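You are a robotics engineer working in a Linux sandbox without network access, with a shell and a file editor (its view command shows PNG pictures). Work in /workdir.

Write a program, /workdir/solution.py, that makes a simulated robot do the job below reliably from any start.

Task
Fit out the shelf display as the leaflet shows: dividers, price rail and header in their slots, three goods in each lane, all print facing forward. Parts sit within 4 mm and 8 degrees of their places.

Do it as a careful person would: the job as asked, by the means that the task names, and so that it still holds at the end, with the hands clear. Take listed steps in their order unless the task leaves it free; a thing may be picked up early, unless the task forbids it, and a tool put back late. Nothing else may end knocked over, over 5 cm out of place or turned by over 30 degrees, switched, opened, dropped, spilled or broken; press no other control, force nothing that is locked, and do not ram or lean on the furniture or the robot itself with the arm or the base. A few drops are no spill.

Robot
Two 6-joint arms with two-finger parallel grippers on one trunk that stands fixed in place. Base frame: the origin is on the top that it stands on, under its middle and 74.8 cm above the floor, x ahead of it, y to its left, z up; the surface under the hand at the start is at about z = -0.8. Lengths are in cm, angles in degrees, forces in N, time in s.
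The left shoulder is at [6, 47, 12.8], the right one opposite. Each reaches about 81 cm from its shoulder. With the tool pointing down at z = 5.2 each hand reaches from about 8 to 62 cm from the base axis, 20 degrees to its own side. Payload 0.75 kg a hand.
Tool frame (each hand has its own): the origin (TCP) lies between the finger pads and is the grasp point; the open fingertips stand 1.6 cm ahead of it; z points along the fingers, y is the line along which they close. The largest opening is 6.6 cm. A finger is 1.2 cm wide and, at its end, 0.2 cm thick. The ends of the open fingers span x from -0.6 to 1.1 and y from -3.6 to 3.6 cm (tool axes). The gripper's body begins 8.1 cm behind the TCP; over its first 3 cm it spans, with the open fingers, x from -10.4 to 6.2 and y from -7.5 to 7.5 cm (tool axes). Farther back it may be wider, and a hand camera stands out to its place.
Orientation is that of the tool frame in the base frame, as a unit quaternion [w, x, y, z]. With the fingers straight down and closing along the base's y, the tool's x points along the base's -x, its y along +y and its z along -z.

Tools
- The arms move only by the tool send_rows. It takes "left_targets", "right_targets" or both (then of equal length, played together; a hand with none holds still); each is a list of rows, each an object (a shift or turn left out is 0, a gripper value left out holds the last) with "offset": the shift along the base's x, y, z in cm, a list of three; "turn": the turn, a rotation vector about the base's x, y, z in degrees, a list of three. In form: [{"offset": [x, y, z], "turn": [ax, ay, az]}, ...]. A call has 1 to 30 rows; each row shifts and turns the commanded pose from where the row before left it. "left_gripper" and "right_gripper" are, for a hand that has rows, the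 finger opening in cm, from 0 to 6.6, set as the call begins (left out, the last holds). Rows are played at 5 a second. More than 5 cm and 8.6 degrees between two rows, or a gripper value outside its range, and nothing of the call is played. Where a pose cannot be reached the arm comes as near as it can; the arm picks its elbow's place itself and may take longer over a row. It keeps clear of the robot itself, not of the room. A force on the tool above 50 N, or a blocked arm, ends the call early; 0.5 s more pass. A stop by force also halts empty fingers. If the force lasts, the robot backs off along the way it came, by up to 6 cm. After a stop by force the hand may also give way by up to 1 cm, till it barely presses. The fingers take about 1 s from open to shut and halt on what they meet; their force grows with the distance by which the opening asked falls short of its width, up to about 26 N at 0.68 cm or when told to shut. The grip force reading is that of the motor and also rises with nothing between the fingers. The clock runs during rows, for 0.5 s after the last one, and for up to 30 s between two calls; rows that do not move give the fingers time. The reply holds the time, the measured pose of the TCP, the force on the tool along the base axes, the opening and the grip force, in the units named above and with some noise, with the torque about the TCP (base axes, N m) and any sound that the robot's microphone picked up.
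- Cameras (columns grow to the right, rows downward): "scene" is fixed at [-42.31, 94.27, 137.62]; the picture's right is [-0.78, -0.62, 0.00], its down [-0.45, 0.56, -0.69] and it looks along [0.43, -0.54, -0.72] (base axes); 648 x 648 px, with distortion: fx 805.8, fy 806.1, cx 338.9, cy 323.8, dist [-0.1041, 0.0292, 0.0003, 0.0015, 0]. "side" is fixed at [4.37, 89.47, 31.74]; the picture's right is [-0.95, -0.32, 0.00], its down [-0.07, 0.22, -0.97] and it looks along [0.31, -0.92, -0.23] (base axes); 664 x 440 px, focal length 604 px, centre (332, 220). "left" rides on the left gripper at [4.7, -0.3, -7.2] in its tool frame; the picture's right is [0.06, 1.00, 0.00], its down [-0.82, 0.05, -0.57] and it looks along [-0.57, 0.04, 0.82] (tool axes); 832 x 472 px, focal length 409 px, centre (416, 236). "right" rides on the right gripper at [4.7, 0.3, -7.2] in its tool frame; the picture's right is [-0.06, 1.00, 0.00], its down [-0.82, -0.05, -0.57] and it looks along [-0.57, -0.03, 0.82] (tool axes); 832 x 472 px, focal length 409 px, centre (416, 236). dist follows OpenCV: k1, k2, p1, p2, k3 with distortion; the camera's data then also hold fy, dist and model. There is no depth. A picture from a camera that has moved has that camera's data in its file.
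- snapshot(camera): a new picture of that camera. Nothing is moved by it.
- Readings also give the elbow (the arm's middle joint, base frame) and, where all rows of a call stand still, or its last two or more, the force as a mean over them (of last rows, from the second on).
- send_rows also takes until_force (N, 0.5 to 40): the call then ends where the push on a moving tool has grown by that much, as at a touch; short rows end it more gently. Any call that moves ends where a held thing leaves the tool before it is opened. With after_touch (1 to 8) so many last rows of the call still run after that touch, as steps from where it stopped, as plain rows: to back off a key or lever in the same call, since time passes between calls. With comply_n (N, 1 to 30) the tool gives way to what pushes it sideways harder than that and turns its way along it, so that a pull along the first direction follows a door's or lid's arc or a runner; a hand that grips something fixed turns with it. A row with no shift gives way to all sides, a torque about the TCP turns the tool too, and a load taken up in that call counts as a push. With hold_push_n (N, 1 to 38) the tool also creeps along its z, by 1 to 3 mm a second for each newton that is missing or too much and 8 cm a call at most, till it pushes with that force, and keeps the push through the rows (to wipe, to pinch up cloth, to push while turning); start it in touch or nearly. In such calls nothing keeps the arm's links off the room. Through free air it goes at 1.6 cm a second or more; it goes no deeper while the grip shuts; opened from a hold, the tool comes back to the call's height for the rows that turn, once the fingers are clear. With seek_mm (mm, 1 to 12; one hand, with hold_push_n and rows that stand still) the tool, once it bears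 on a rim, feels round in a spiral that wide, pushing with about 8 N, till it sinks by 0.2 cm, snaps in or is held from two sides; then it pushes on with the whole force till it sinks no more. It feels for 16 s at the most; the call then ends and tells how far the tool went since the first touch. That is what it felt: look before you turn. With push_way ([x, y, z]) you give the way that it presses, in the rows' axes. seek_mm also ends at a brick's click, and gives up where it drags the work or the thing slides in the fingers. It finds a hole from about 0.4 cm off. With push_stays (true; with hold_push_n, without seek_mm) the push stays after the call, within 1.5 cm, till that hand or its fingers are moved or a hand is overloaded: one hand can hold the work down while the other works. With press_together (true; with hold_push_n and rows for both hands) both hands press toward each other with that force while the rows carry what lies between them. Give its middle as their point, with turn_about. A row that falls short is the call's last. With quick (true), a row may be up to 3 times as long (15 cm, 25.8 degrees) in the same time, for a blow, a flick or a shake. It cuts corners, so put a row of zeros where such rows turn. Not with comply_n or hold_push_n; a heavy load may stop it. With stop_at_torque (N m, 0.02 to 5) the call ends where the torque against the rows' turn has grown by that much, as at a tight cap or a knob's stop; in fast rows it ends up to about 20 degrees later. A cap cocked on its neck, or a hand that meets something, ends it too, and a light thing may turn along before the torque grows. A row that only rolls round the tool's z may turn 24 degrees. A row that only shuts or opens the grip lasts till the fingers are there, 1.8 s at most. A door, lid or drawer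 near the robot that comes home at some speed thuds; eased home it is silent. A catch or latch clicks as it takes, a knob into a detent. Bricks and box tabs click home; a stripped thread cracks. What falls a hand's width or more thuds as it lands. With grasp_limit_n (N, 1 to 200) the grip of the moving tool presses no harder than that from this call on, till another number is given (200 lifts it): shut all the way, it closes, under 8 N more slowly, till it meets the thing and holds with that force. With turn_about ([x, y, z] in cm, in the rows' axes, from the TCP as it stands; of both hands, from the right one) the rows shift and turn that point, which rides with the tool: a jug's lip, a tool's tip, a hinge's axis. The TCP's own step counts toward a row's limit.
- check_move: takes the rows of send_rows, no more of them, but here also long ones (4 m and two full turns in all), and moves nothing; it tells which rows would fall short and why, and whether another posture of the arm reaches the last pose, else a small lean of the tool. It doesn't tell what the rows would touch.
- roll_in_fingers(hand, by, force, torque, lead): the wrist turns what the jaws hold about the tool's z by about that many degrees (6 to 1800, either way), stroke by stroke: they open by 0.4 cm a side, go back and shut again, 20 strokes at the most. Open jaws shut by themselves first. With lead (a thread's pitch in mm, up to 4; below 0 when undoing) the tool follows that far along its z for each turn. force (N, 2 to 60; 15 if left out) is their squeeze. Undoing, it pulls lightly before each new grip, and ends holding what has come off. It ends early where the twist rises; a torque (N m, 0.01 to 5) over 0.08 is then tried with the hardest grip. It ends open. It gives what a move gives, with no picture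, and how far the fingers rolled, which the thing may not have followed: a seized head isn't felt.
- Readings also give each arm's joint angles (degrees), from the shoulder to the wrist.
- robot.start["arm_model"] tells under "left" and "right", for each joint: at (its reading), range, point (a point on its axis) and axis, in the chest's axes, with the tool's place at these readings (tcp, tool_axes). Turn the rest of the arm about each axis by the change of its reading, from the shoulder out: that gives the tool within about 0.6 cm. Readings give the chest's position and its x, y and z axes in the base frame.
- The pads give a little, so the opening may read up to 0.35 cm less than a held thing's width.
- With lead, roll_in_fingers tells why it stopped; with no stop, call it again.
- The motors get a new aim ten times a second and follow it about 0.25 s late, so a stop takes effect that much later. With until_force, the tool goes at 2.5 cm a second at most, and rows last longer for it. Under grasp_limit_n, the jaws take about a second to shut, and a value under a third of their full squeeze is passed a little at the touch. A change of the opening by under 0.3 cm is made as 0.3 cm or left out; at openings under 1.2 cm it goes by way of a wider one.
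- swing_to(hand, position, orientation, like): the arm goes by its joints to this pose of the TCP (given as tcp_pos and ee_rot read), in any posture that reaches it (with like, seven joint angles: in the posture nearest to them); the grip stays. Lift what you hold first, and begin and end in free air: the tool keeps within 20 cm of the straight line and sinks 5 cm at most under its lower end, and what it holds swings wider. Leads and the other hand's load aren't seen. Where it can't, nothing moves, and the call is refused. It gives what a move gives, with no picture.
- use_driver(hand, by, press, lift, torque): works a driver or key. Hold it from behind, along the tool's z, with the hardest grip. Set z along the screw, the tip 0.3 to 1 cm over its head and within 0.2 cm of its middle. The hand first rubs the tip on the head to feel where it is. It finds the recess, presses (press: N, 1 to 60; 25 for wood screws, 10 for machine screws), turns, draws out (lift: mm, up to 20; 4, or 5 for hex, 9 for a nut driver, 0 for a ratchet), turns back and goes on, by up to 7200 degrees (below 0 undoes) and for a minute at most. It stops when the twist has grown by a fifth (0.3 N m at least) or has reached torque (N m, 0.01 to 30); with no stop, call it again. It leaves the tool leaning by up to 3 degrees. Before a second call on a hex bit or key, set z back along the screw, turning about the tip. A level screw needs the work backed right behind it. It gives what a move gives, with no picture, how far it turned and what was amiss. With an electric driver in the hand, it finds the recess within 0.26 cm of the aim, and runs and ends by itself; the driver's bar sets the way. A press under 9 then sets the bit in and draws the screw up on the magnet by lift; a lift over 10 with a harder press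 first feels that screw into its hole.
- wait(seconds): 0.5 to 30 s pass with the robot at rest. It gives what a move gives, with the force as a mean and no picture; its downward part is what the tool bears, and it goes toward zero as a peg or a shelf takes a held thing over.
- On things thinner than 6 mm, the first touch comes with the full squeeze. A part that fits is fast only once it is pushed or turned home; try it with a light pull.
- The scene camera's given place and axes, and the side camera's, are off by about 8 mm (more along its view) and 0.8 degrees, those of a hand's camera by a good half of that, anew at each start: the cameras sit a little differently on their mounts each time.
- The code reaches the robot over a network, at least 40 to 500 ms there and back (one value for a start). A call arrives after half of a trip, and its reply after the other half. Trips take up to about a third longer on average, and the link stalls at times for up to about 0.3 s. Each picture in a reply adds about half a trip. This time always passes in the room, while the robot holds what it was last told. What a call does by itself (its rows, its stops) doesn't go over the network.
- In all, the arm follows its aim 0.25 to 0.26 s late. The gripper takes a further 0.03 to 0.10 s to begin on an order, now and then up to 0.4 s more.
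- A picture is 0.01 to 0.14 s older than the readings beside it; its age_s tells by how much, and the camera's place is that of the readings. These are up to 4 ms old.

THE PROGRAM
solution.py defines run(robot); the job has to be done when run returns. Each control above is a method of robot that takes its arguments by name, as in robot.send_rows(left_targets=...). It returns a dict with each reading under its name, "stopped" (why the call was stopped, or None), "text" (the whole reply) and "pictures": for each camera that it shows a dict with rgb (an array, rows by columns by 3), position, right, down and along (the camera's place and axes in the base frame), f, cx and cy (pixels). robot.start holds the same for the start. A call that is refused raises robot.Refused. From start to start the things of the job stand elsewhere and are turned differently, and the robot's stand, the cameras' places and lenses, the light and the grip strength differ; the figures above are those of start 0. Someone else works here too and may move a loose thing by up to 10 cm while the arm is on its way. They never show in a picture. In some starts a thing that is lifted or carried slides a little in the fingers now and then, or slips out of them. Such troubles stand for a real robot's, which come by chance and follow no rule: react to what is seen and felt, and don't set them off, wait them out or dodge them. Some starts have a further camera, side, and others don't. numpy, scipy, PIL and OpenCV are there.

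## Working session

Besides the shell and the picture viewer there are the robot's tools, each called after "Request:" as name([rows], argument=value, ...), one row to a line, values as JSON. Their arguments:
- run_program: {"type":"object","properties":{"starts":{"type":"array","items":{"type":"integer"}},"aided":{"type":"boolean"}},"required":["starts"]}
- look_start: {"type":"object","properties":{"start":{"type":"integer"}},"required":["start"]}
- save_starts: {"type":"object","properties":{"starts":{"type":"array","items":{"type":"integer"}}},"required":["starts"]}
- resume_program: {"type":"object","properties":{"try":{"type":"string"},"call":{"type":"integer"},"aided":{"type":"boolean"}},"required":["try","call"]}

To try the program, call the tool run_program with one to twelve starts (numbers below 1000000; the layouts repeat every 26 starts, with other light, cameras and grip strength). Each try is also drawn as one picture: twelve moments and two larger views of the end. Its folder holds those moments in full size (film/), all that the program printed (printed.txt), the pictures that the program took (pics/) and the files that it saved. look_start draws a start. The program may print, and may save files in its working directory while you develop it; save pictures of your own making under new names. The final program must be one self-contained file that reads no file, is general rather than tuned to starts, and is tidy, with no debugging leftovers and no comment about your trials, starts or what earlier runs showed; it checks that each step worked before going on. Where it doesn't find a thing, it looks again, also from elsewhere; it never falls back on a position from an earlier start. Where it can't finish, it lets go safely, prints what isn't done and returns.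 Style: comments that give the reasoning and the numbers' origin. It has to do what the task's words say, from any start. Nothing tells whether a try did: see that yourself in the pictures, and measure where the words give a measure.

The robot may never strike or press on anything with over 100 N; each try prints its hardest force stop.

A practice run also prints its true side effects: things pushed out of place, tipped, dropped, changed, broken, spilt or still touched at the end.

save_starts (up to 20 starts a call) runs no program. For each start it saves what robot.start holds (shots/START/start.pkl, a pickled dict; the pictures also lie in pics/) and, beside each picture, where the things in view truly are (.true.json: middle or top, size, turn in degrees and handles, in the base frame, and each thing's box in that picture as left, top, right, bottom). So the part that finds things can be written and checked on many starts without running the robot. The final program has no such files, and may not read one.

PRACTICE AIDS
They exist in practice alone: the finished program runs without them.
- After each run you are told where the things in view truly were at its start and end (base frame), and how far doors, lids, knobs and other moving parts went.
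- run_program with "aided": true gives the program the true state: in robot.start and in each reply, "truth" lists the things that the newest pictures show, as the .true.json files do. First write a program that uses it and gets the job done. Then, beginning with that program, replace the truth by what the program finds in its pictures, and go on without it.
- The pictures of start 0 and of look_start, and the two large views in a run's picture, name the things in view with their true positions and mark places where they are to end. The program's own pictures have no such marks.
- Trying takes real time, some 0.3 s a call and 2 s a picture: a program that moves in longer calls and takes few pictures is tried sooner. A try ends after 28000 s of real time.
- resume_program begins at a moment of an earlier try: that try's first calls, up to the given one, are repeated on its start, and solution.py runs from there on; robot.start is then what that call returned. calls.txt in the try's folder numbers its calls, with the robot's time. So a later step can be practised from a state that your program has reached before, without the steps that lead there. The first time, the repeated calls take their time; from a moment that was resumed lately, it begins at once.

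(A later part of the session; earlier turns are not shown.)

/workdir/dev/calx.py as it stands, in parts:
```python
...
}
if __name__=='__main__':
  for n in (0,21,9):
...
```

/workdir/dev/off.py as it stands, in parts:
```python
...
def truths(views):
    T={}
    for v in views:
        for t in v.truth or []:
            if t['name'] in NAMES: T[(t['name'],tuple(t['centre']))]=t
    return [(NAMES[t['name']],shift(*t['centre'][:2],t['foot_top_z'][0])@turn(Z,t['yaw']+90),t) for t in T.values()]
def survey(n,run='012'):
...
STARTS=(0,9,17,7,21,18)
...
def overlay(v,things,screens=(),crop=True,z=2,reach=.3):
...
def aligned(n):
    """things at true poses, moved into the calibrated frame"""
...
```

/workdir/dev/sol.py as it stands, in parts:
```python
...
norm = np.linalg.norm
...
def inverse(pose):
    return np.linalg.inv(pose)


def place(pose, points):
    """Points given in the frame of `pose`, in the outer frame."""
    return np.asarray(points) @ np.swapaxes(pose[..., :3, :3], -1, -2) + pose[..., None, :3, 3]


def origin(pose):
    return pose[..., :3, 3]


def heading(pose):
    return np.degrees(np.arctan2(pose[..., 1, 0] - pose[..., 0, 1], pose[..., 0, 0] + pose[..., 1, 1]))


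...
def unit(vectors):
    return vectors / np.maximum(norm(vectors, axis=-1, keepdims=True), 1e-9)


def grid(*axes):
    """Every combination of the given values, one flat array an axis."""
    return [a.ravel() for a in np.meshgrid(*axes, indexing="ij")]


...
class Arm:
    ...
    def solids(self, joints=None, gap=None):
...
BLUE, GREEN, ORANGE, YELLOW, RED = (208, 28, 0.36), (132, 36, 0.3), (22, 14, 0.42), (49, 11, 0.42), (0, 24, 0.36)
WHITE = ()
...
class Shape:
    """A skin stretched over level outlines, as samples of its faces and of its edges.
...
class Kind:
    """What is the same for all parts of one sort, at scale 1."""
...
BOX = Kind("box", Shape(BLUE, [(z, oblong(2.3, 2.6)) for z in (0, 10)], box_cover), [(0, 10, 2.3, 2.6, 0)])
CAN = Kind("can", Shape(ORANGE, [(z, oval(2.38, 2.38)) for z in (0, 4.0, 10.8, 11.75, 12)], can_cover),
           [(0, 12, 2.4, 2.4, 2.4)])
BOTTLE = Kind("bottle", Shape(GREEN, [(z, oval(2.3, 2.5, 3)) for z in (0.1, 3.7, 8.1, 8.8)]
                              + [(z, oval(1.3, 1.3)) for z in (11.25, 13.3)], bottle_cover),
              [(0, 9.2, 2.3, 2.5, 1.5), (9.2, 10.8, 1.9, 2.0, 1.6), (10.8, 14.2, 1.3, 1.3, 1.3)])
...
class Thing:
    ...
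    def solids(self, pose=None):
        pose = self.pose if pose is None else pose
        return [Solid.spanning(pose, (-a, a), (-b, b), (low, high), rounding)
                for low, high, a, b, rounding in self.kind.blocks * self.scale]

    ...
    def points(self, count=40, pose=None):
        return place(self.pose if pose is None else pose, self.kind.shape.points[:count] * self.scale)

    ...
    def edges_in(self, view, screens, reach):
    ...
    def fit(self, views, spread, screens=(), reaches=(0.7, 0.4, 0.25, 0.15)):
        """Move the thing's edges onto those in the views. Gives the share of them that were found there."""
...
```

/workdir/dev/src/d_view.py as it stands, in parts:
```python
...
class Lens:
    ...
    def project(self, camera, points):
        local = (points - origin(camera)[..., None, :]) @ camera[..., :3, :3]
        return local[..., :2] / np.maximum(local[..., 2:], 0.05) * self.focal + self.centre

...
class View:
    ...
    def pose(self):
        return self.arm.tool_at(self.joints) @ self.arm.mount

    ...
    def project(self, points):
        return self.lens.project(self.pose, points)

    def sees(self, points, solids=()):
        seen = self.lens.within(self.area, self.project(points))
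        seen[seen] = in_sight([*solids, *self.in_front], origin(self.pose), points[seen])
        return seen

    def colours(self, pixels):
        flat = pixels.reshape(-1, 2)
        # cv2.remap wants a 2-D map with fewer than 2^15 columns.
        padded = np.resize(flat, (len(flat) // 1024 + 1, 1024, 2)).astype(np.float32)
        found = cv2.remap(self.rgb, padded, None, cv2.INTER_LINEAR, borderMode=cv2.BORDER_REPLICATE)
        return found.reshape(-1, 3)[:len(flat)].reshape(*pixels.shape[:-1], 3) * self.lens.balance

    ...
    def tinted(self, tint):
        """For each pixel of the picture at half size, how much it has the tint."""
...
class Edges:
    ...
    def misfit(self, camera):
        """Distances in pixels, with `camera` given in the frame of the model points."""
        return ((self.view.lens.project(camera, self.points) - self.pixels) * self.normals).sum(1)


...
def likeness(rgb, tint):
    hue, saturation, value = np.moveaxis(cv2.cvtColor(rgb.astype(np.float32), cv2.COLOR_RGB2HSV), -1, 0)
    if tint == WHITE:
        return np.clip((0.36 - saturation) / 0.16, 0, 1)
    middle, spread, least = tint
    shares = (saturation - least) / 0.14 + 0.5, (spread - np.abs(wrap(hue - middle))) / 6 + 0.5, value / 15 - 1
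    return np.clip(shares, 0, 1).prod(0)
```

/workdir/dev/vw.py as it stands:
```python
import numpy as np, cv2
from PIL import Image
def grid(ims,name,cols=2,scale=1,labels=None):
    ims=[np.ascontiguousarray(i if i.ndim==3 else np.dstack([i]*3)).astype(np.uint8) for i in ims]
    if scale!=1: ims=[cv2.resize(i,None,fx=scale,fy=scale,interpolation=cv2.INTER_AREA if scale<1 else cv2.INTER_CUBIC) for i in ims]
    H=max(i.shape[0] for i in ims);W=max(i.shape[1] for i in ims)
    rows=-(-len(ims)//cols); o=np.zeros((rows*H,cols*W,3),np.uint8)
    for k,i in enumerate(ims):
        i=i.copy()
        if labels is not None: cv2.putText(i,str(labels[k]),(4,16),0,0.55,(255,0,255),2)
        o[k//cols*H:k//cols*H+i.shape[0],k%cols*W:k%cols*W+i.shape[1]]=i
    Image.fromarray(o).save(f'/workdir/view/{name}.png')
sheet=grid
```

View /workdir/view/a.png

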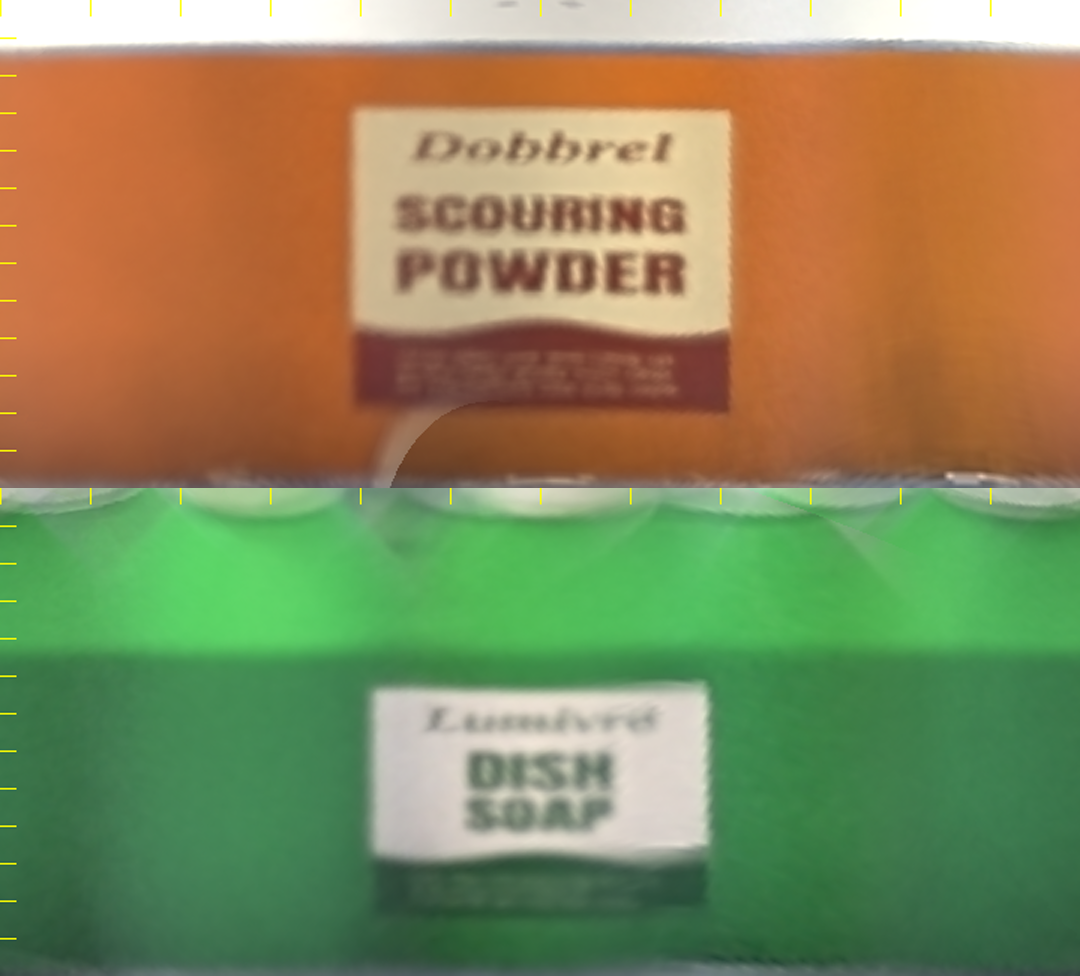

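```bash
cd /workdir/dev; cat > t3.py <<'E'
from off import *
import sys
def oval(half_x, half_y, label, power=2.0):
    angles = np.radians(np.r_[np.linspace(label-180, 180-label, 24, endpoint=False), np.linspace(180-label, 180+label, 12, endpoint=False)])
    rays = np.c_[np.cos(angles), np.sin(angles)]
    return rays / norm(rays / [half_x, half_y], power, axis=1, keepdims=True)
def can(p):
    r,rim,lab,z0,z1,z2,z3,z4=p
    def cover(x,y,z): return 0.0 if not z0<z<z3+.005 else 0.2 if z1<z<z2 and np.degrees(np.arctan2(abs(y),-x))<lab else 1.0
    return Kind('can',Shape(ORANGE,[(z,oval(r,r,lab)) for z in (z0,z1,z2,z3)]+[(z,oval(rim,rim,lab)) for z in (z3+.02,z4)],cover),CAN.blocks)
def bottle(p):
    a,b,pw,lab,z0,z1,z2,z3,z4,neck,cap,z5=p
    def cover(x,y,z): return 0.0 if z>z4 else 0.15 if z1<z<z2 and np.degrees(np.arctan2(abs(y),-x))<lab else 1.0
    return Kind('bottle',Shape(GREEN,[(z,oval(a,b,lab,pw)) for z in (z0,z1,z2,z3)]+[(z4,oval(neck,neck,lab))]+[(z,oval(cap,cap,lab)) for z in (z4+.02,z5)],cover),BOTTLE.blocks)
if __name__=='__main__':
    which=sys.argv[1]
    make,K,p,st=(can,CAN,[2.35,2.38,62.5,0.05,4.3,10.1,11.7,12],[.04,.04,1,.1,.15,.1,.1,.08]) if which=='can' else (bottle,BOTTLE,[2.3,2.5,3,56,.1,3.2,7.7,8.6,11.2,1.25,1.3,13.3],[.05,.05,.3,1,.1,.15,.1,.15,.15,.08,.04,.1])
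    p=np.array(p,float); st=np.array(st); cases=[]
    for n in STARTS:
        D,s,views,things,G=aligned(n)
        for t in things:
            if t.kind is K:
                scr=[x for u in things if u is not t and norm(origin(u.pose)-origin(t.pose))<25 for x in u.solids()]
                cases.append((t,sorted(views,key=lambda v:-v.sees(t.points(),scr).mean()/norm(origin(v.pose)-origin(t.pose)))[:4],scr))
    def score(p):
        k=make(p); tot=0;N=0
        for t,V,scr in cases:
            u=Thing(k,t.pose,t.scale); u.fit(V,np.array([.2,.2,.05,.05,.05,.1]),scr,(.3,.2))
            for v in V:
                e=u.edges_in(v,scr,.3)
                if e: m=e.misfit(inverse(u.pose)@v.pose); tot+=np.exp(-(m/1.2)**2).sum(); N+=e.sought
        return tot/N
    best=score(p); print(best)
    for it in range(3):
        for i in range(len(p)):
            for sg in (1,-1):
                moved=False
                while True:
                    q=p.copy(); q[i]+=sg*st[i]; sc=score(q)
                    if sc>best: best,p,moved=sc,q,True
                    else: break
                if moved: break
        print(which,best,p,flush=True); st*=.6
E
export OPENBLAS_NUM_THREADS=1; python t3.py can & python t3.py bottle; wait
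```

```text
0.4891348469519585
can 0.5374742778020792 [ 2.31  2.42 62.5   0.35  4.3  10.1  11.9  12.  ]
0.49842694808217874
bottle 0.6172179642412596 [ 2.2   2.45  3.   56.    0.2   3.05  7.5   8.6  11.35  1.25  1.34 13.2 ]
can 0.5435678398264818 [ 2.33  2.42 63.1   0.35  4.3  10.1  11.9  11.95]
can 0.5492685930098682 [ 2.33  2.42 62.74  0.28  4.3  10.1  11.94 11.95]
bottle 0.6521456821819067 [ 2.23  2.45  3.   55.4   0.2   3.14  7.56  8.6  11.35  1.3   1.34 13.2 ]
bottle 0.6576435018580351 [ 2.23  2.43  3.   55.4   0.16  3.09  7.56  8.6  11.35  1.33  1.34 13.2 ]
```

```bash
cd /workdir/dev; cat > t4.py <<'E'
from t3 import *
ks={CAN:can([2.33,2.42,62.7,.28,4.3,10.1,11.75,11.95]),BOTTLE:bottle([2.23,2.43,3,55.4,.16,3.09,7.56,8.6,11.35,1.33,1.34,13.2])}
ims=[]
for n in (9,17):
    D,s,views,things,G=aligned(n)
    for t in things:
        if t.kind in ks:
            scr=[x for u in things if u is not t for x in u.solids()]
            V=sorted(views,key=lambda v:-v.sees(t.points(),scr).mean()/norm(origin(v.pose)-origin(t.pose)))[:4]
            u=Thing(ks[t.kind],t.pose,s); u.fit(V,np.array([.2,.2,.05,.05,.05,.1]),scr,(.3,.2))
            im=overlay(V[0],[u],scr,z=3); f=380/max(im.shape); ims.append(cv2.resize(im,None,fx=f,fy=f,interpolation=cv2.INTER_AREA))
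sheet(ims,'a',4)
E
python t4.py
```

```text
(no output)
```

View /workdir/view/a.png

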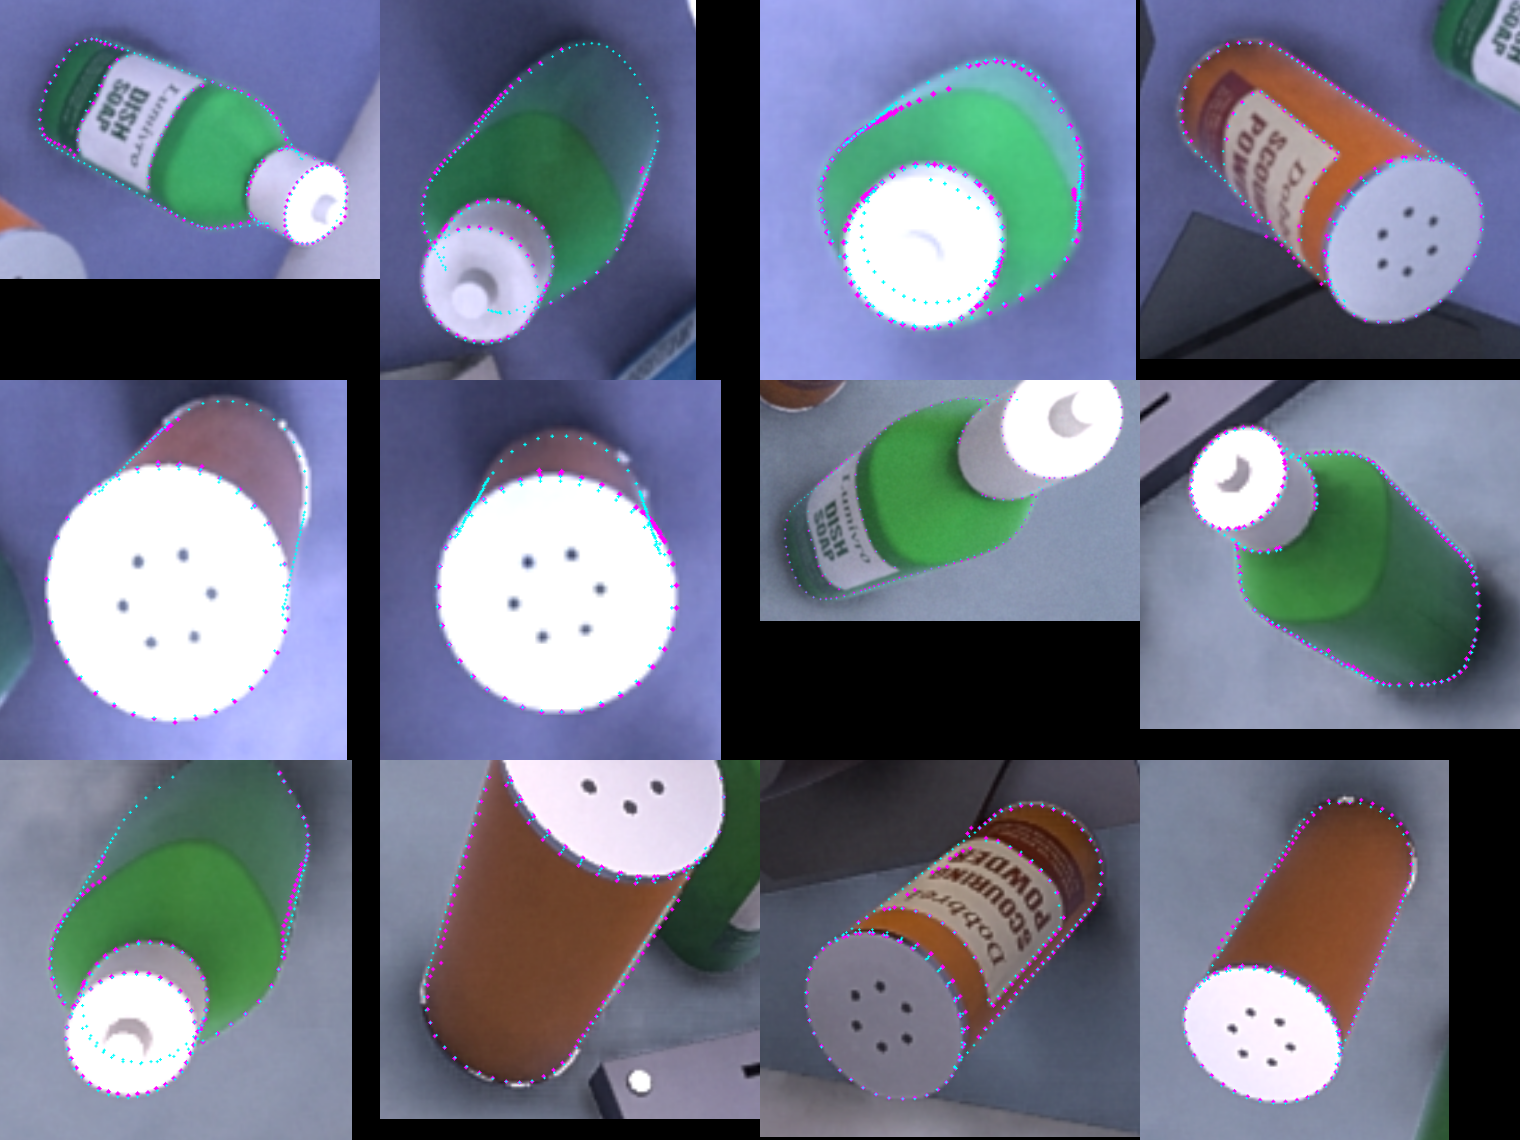

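```bash
cd /workdir/dev; cat > t5.py <<'E'
from off import *
ims=[]
for n,i in ((0,29),(17,30),(7,28),(21,31),(18,29),(9,30)):
    D,s,views=survey(n); v=[w for w in views if w.tag=='rack'][i-28]
    small=np.clip(cv2.resize(v.rgb,None,fx=.5,fy=.5,interpolation=cv2.INTER_AREA)*v.lens.balance,0,255)
    ims+=[small,v.tinted(WHITE)*255,np.dstack([v.tinted(RED),v.tinted(YELLOW),v.tinted(ORANGE)])*255]
sheet(ims,'a',3)
E
python t5.py
```

```text
(no output)
```

View /workdir/view/a.png

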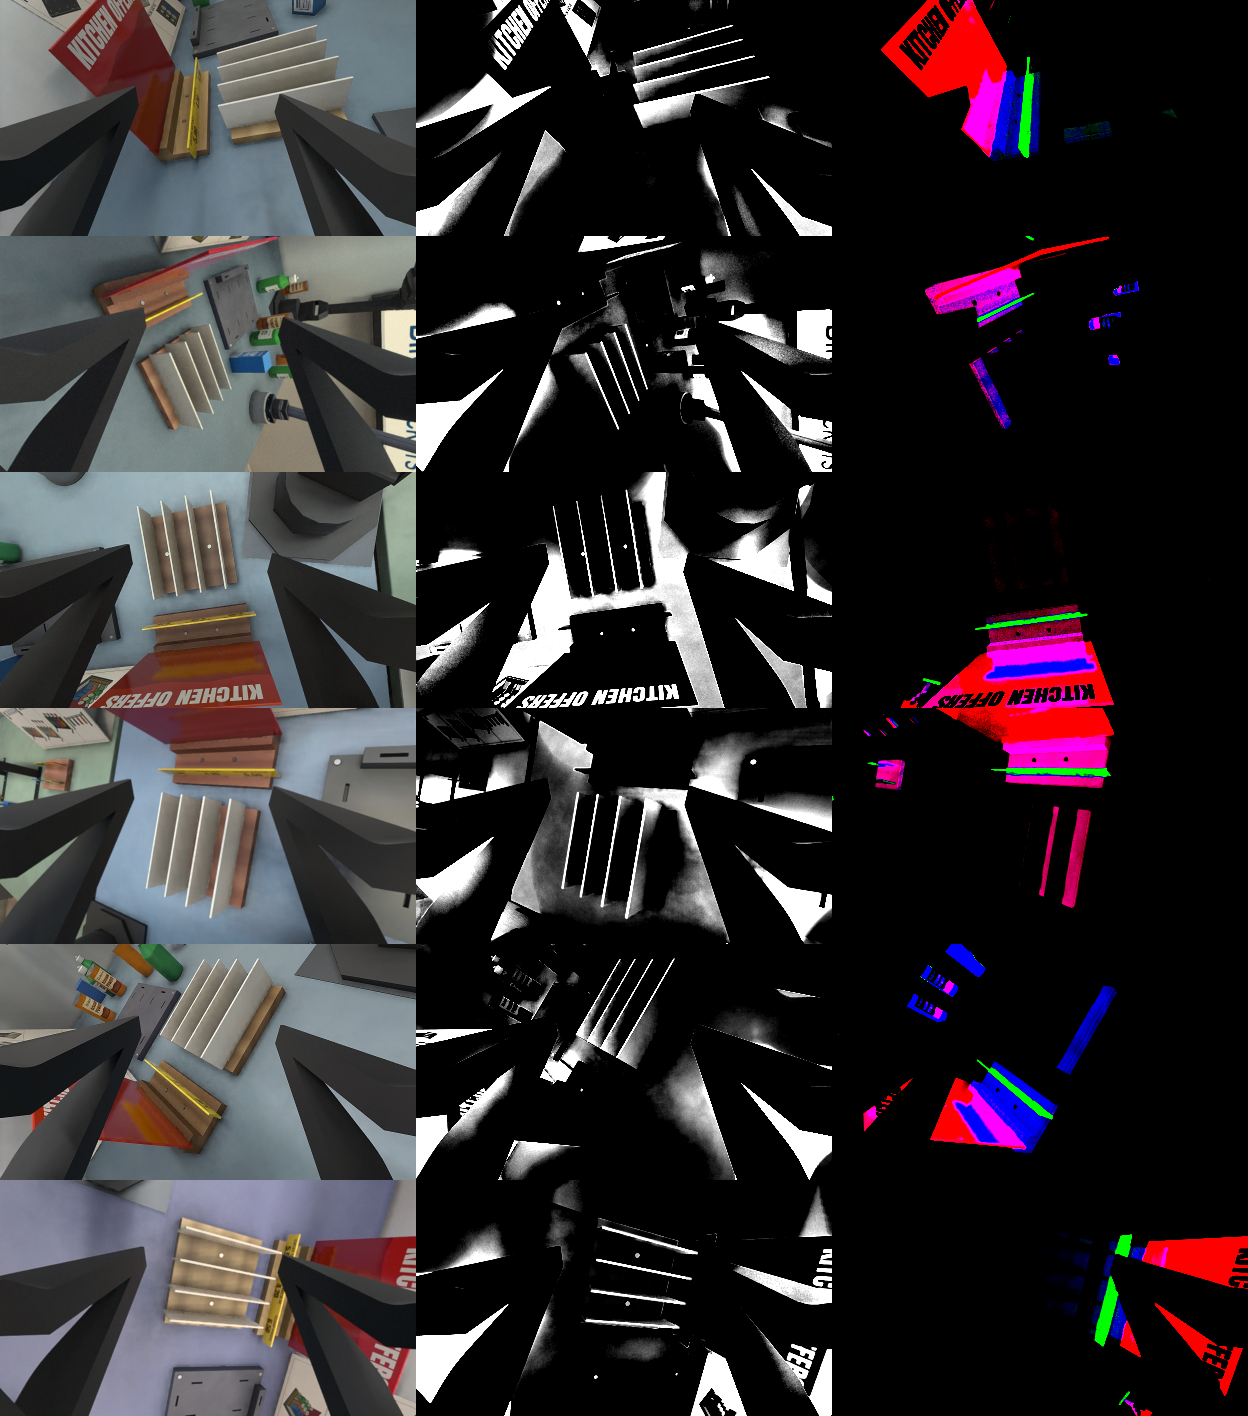

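```bash
cd /workdir/dev; cat > t6.py <<'E'
from off import *
ims=[]
for n in STARTS:
    D,s,views,things,G=aligned(n)
    k,P,t=[x for x in truths(views) if x[0]=='leaflet'][0]
    P=G@P; L=inverse(D)@P
    print(n,round(s,3),np.array(t['size'])/s,origin(L),heading(L),t.get('tilt'))
    pts=place(P,np.stack(grid([-8],[-21,-10,0],[0,10]),-1))
    v=max(views,key=lambda v:v.sees(pts).mean())
    im=np.clip(v.rgb*v.lens.balance*1.2,0,255).astype(np.uint8)
    w,d,h=t['size']
    for q in v.project(place(P,np.stack(grid([-d/2,d/2],[-w/2,w/2],[0,h]),-1))): cv2.circle(im,tuple(q.round().astype(int).tolist()),4,(255,0,255),-1)
    ims.append(im)
sheet(ims,'a',2,.8)
E
python t6.py
```

```text
0 1.016 [40.54 18.6  25.58] [25.07 -0.32 -1.55] -2.4781210605315778 0
9 1.015 [40.47 18.61 25.6 ] [26.43 -5.2  -1.68] -1.2140458894657638 0
17 0.961 [43.39 19.87 27.36] [25.68  1.46 -1.58] -0.016448473451392946 0
7 0.984 [46.14 21.14 29.17] [25.48 -4.07 -1.66] 0.02066616919725944 0
21 1.038 [40.45 18.59 25.52] [25.52  5.11 -1.75] -1.3449027393758441 0
18 0.955 [46.2  21.16 29.12] [22.26 -7.61 -1.48] -1.180027139494775 0
```

View /workdir/view/a.png

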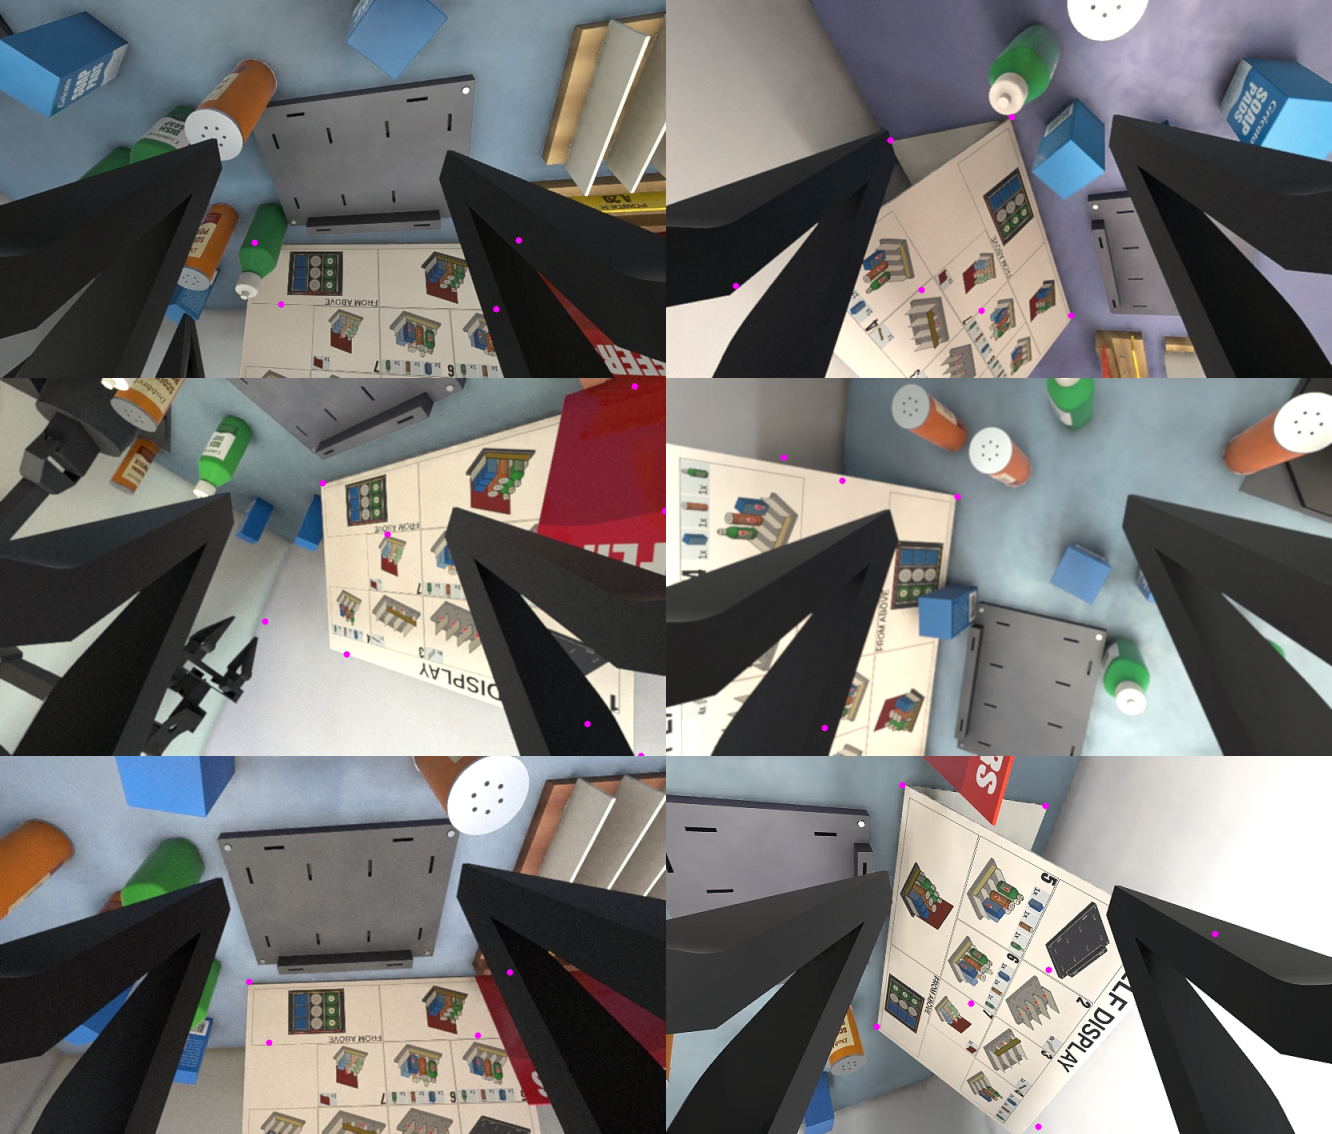

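```bash
cd /workdir/dev; cat > t7.py <<'E'
from off import *
ims=[]
def face(K,pts,nor,shape,tint):
    acc=0;W=1e-9;lk=0
    for n in STARTS:
        D,s,views,things,G=aligned(n)
        for t in things:
            if t.kind is not K: continue
            scr=[x for u in things if u is not t for x in u.solids()]
            for v in sorted(views,key=lambda v:-v.sees(t.points(),scr).mean()/norm(origin(v.pose)-origin(t.pose)))[:5]:
                u=Thing(K,t.pose,s); u.fit([v],np.array([.2,.2,.2,.01,.01,.01]),scr,(.3,.2))
                P=place(u.pose,pts*s); f=np.maximum((unit(origin(v.pose)-P)@(u.pose[:3,:3]@nor))-.2,0)**2
                w=f*v.sees(P,scr); c=v.colours(v.project(P)); acc=acc+c*w[:,None]; W=W+w; lk=lk+w*likeness(c[None],tint)[0]
    return [np.clip(acc/W[:,None]*1.5,0,255).reshape(*shape,3).astype(np.uint8).copy(),(lk/W*255).reshape(shape)]
for sx in (-1,1):
    z,y=np.meshgrid(np.arange(10.5,-.5,-.025),np.arange(3,-3,-.025),indexing='ij')
    ims+=face(BOX,np.stack([0*z+2.3*sx,-y*sx,z],-1).reshape(-1,3),np.array([sx,0,0]),z.shape,BLUE)
    print((ims[-1][20:-20,20:-20].reshape(20,20,-1).mean((1,2))/255)[::-1])
sheet(ims,'a',4)
E
python t7.py
```

```text
[0.   0.   0.   0.   0.   0.38 0.95 0.82 0.41 0.38 0.48 0.55 0.33 0.31 0.47 0.99 0.86 0.54 0.96 1.  ]
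[0.74 0.29 0.12 0.12 0.13 0.13 0.13 0.71 1.   0.99 0.99 0.99 0.99 0.99 0.99 0.99 0.98 0.98 0.99 1.  ]
```

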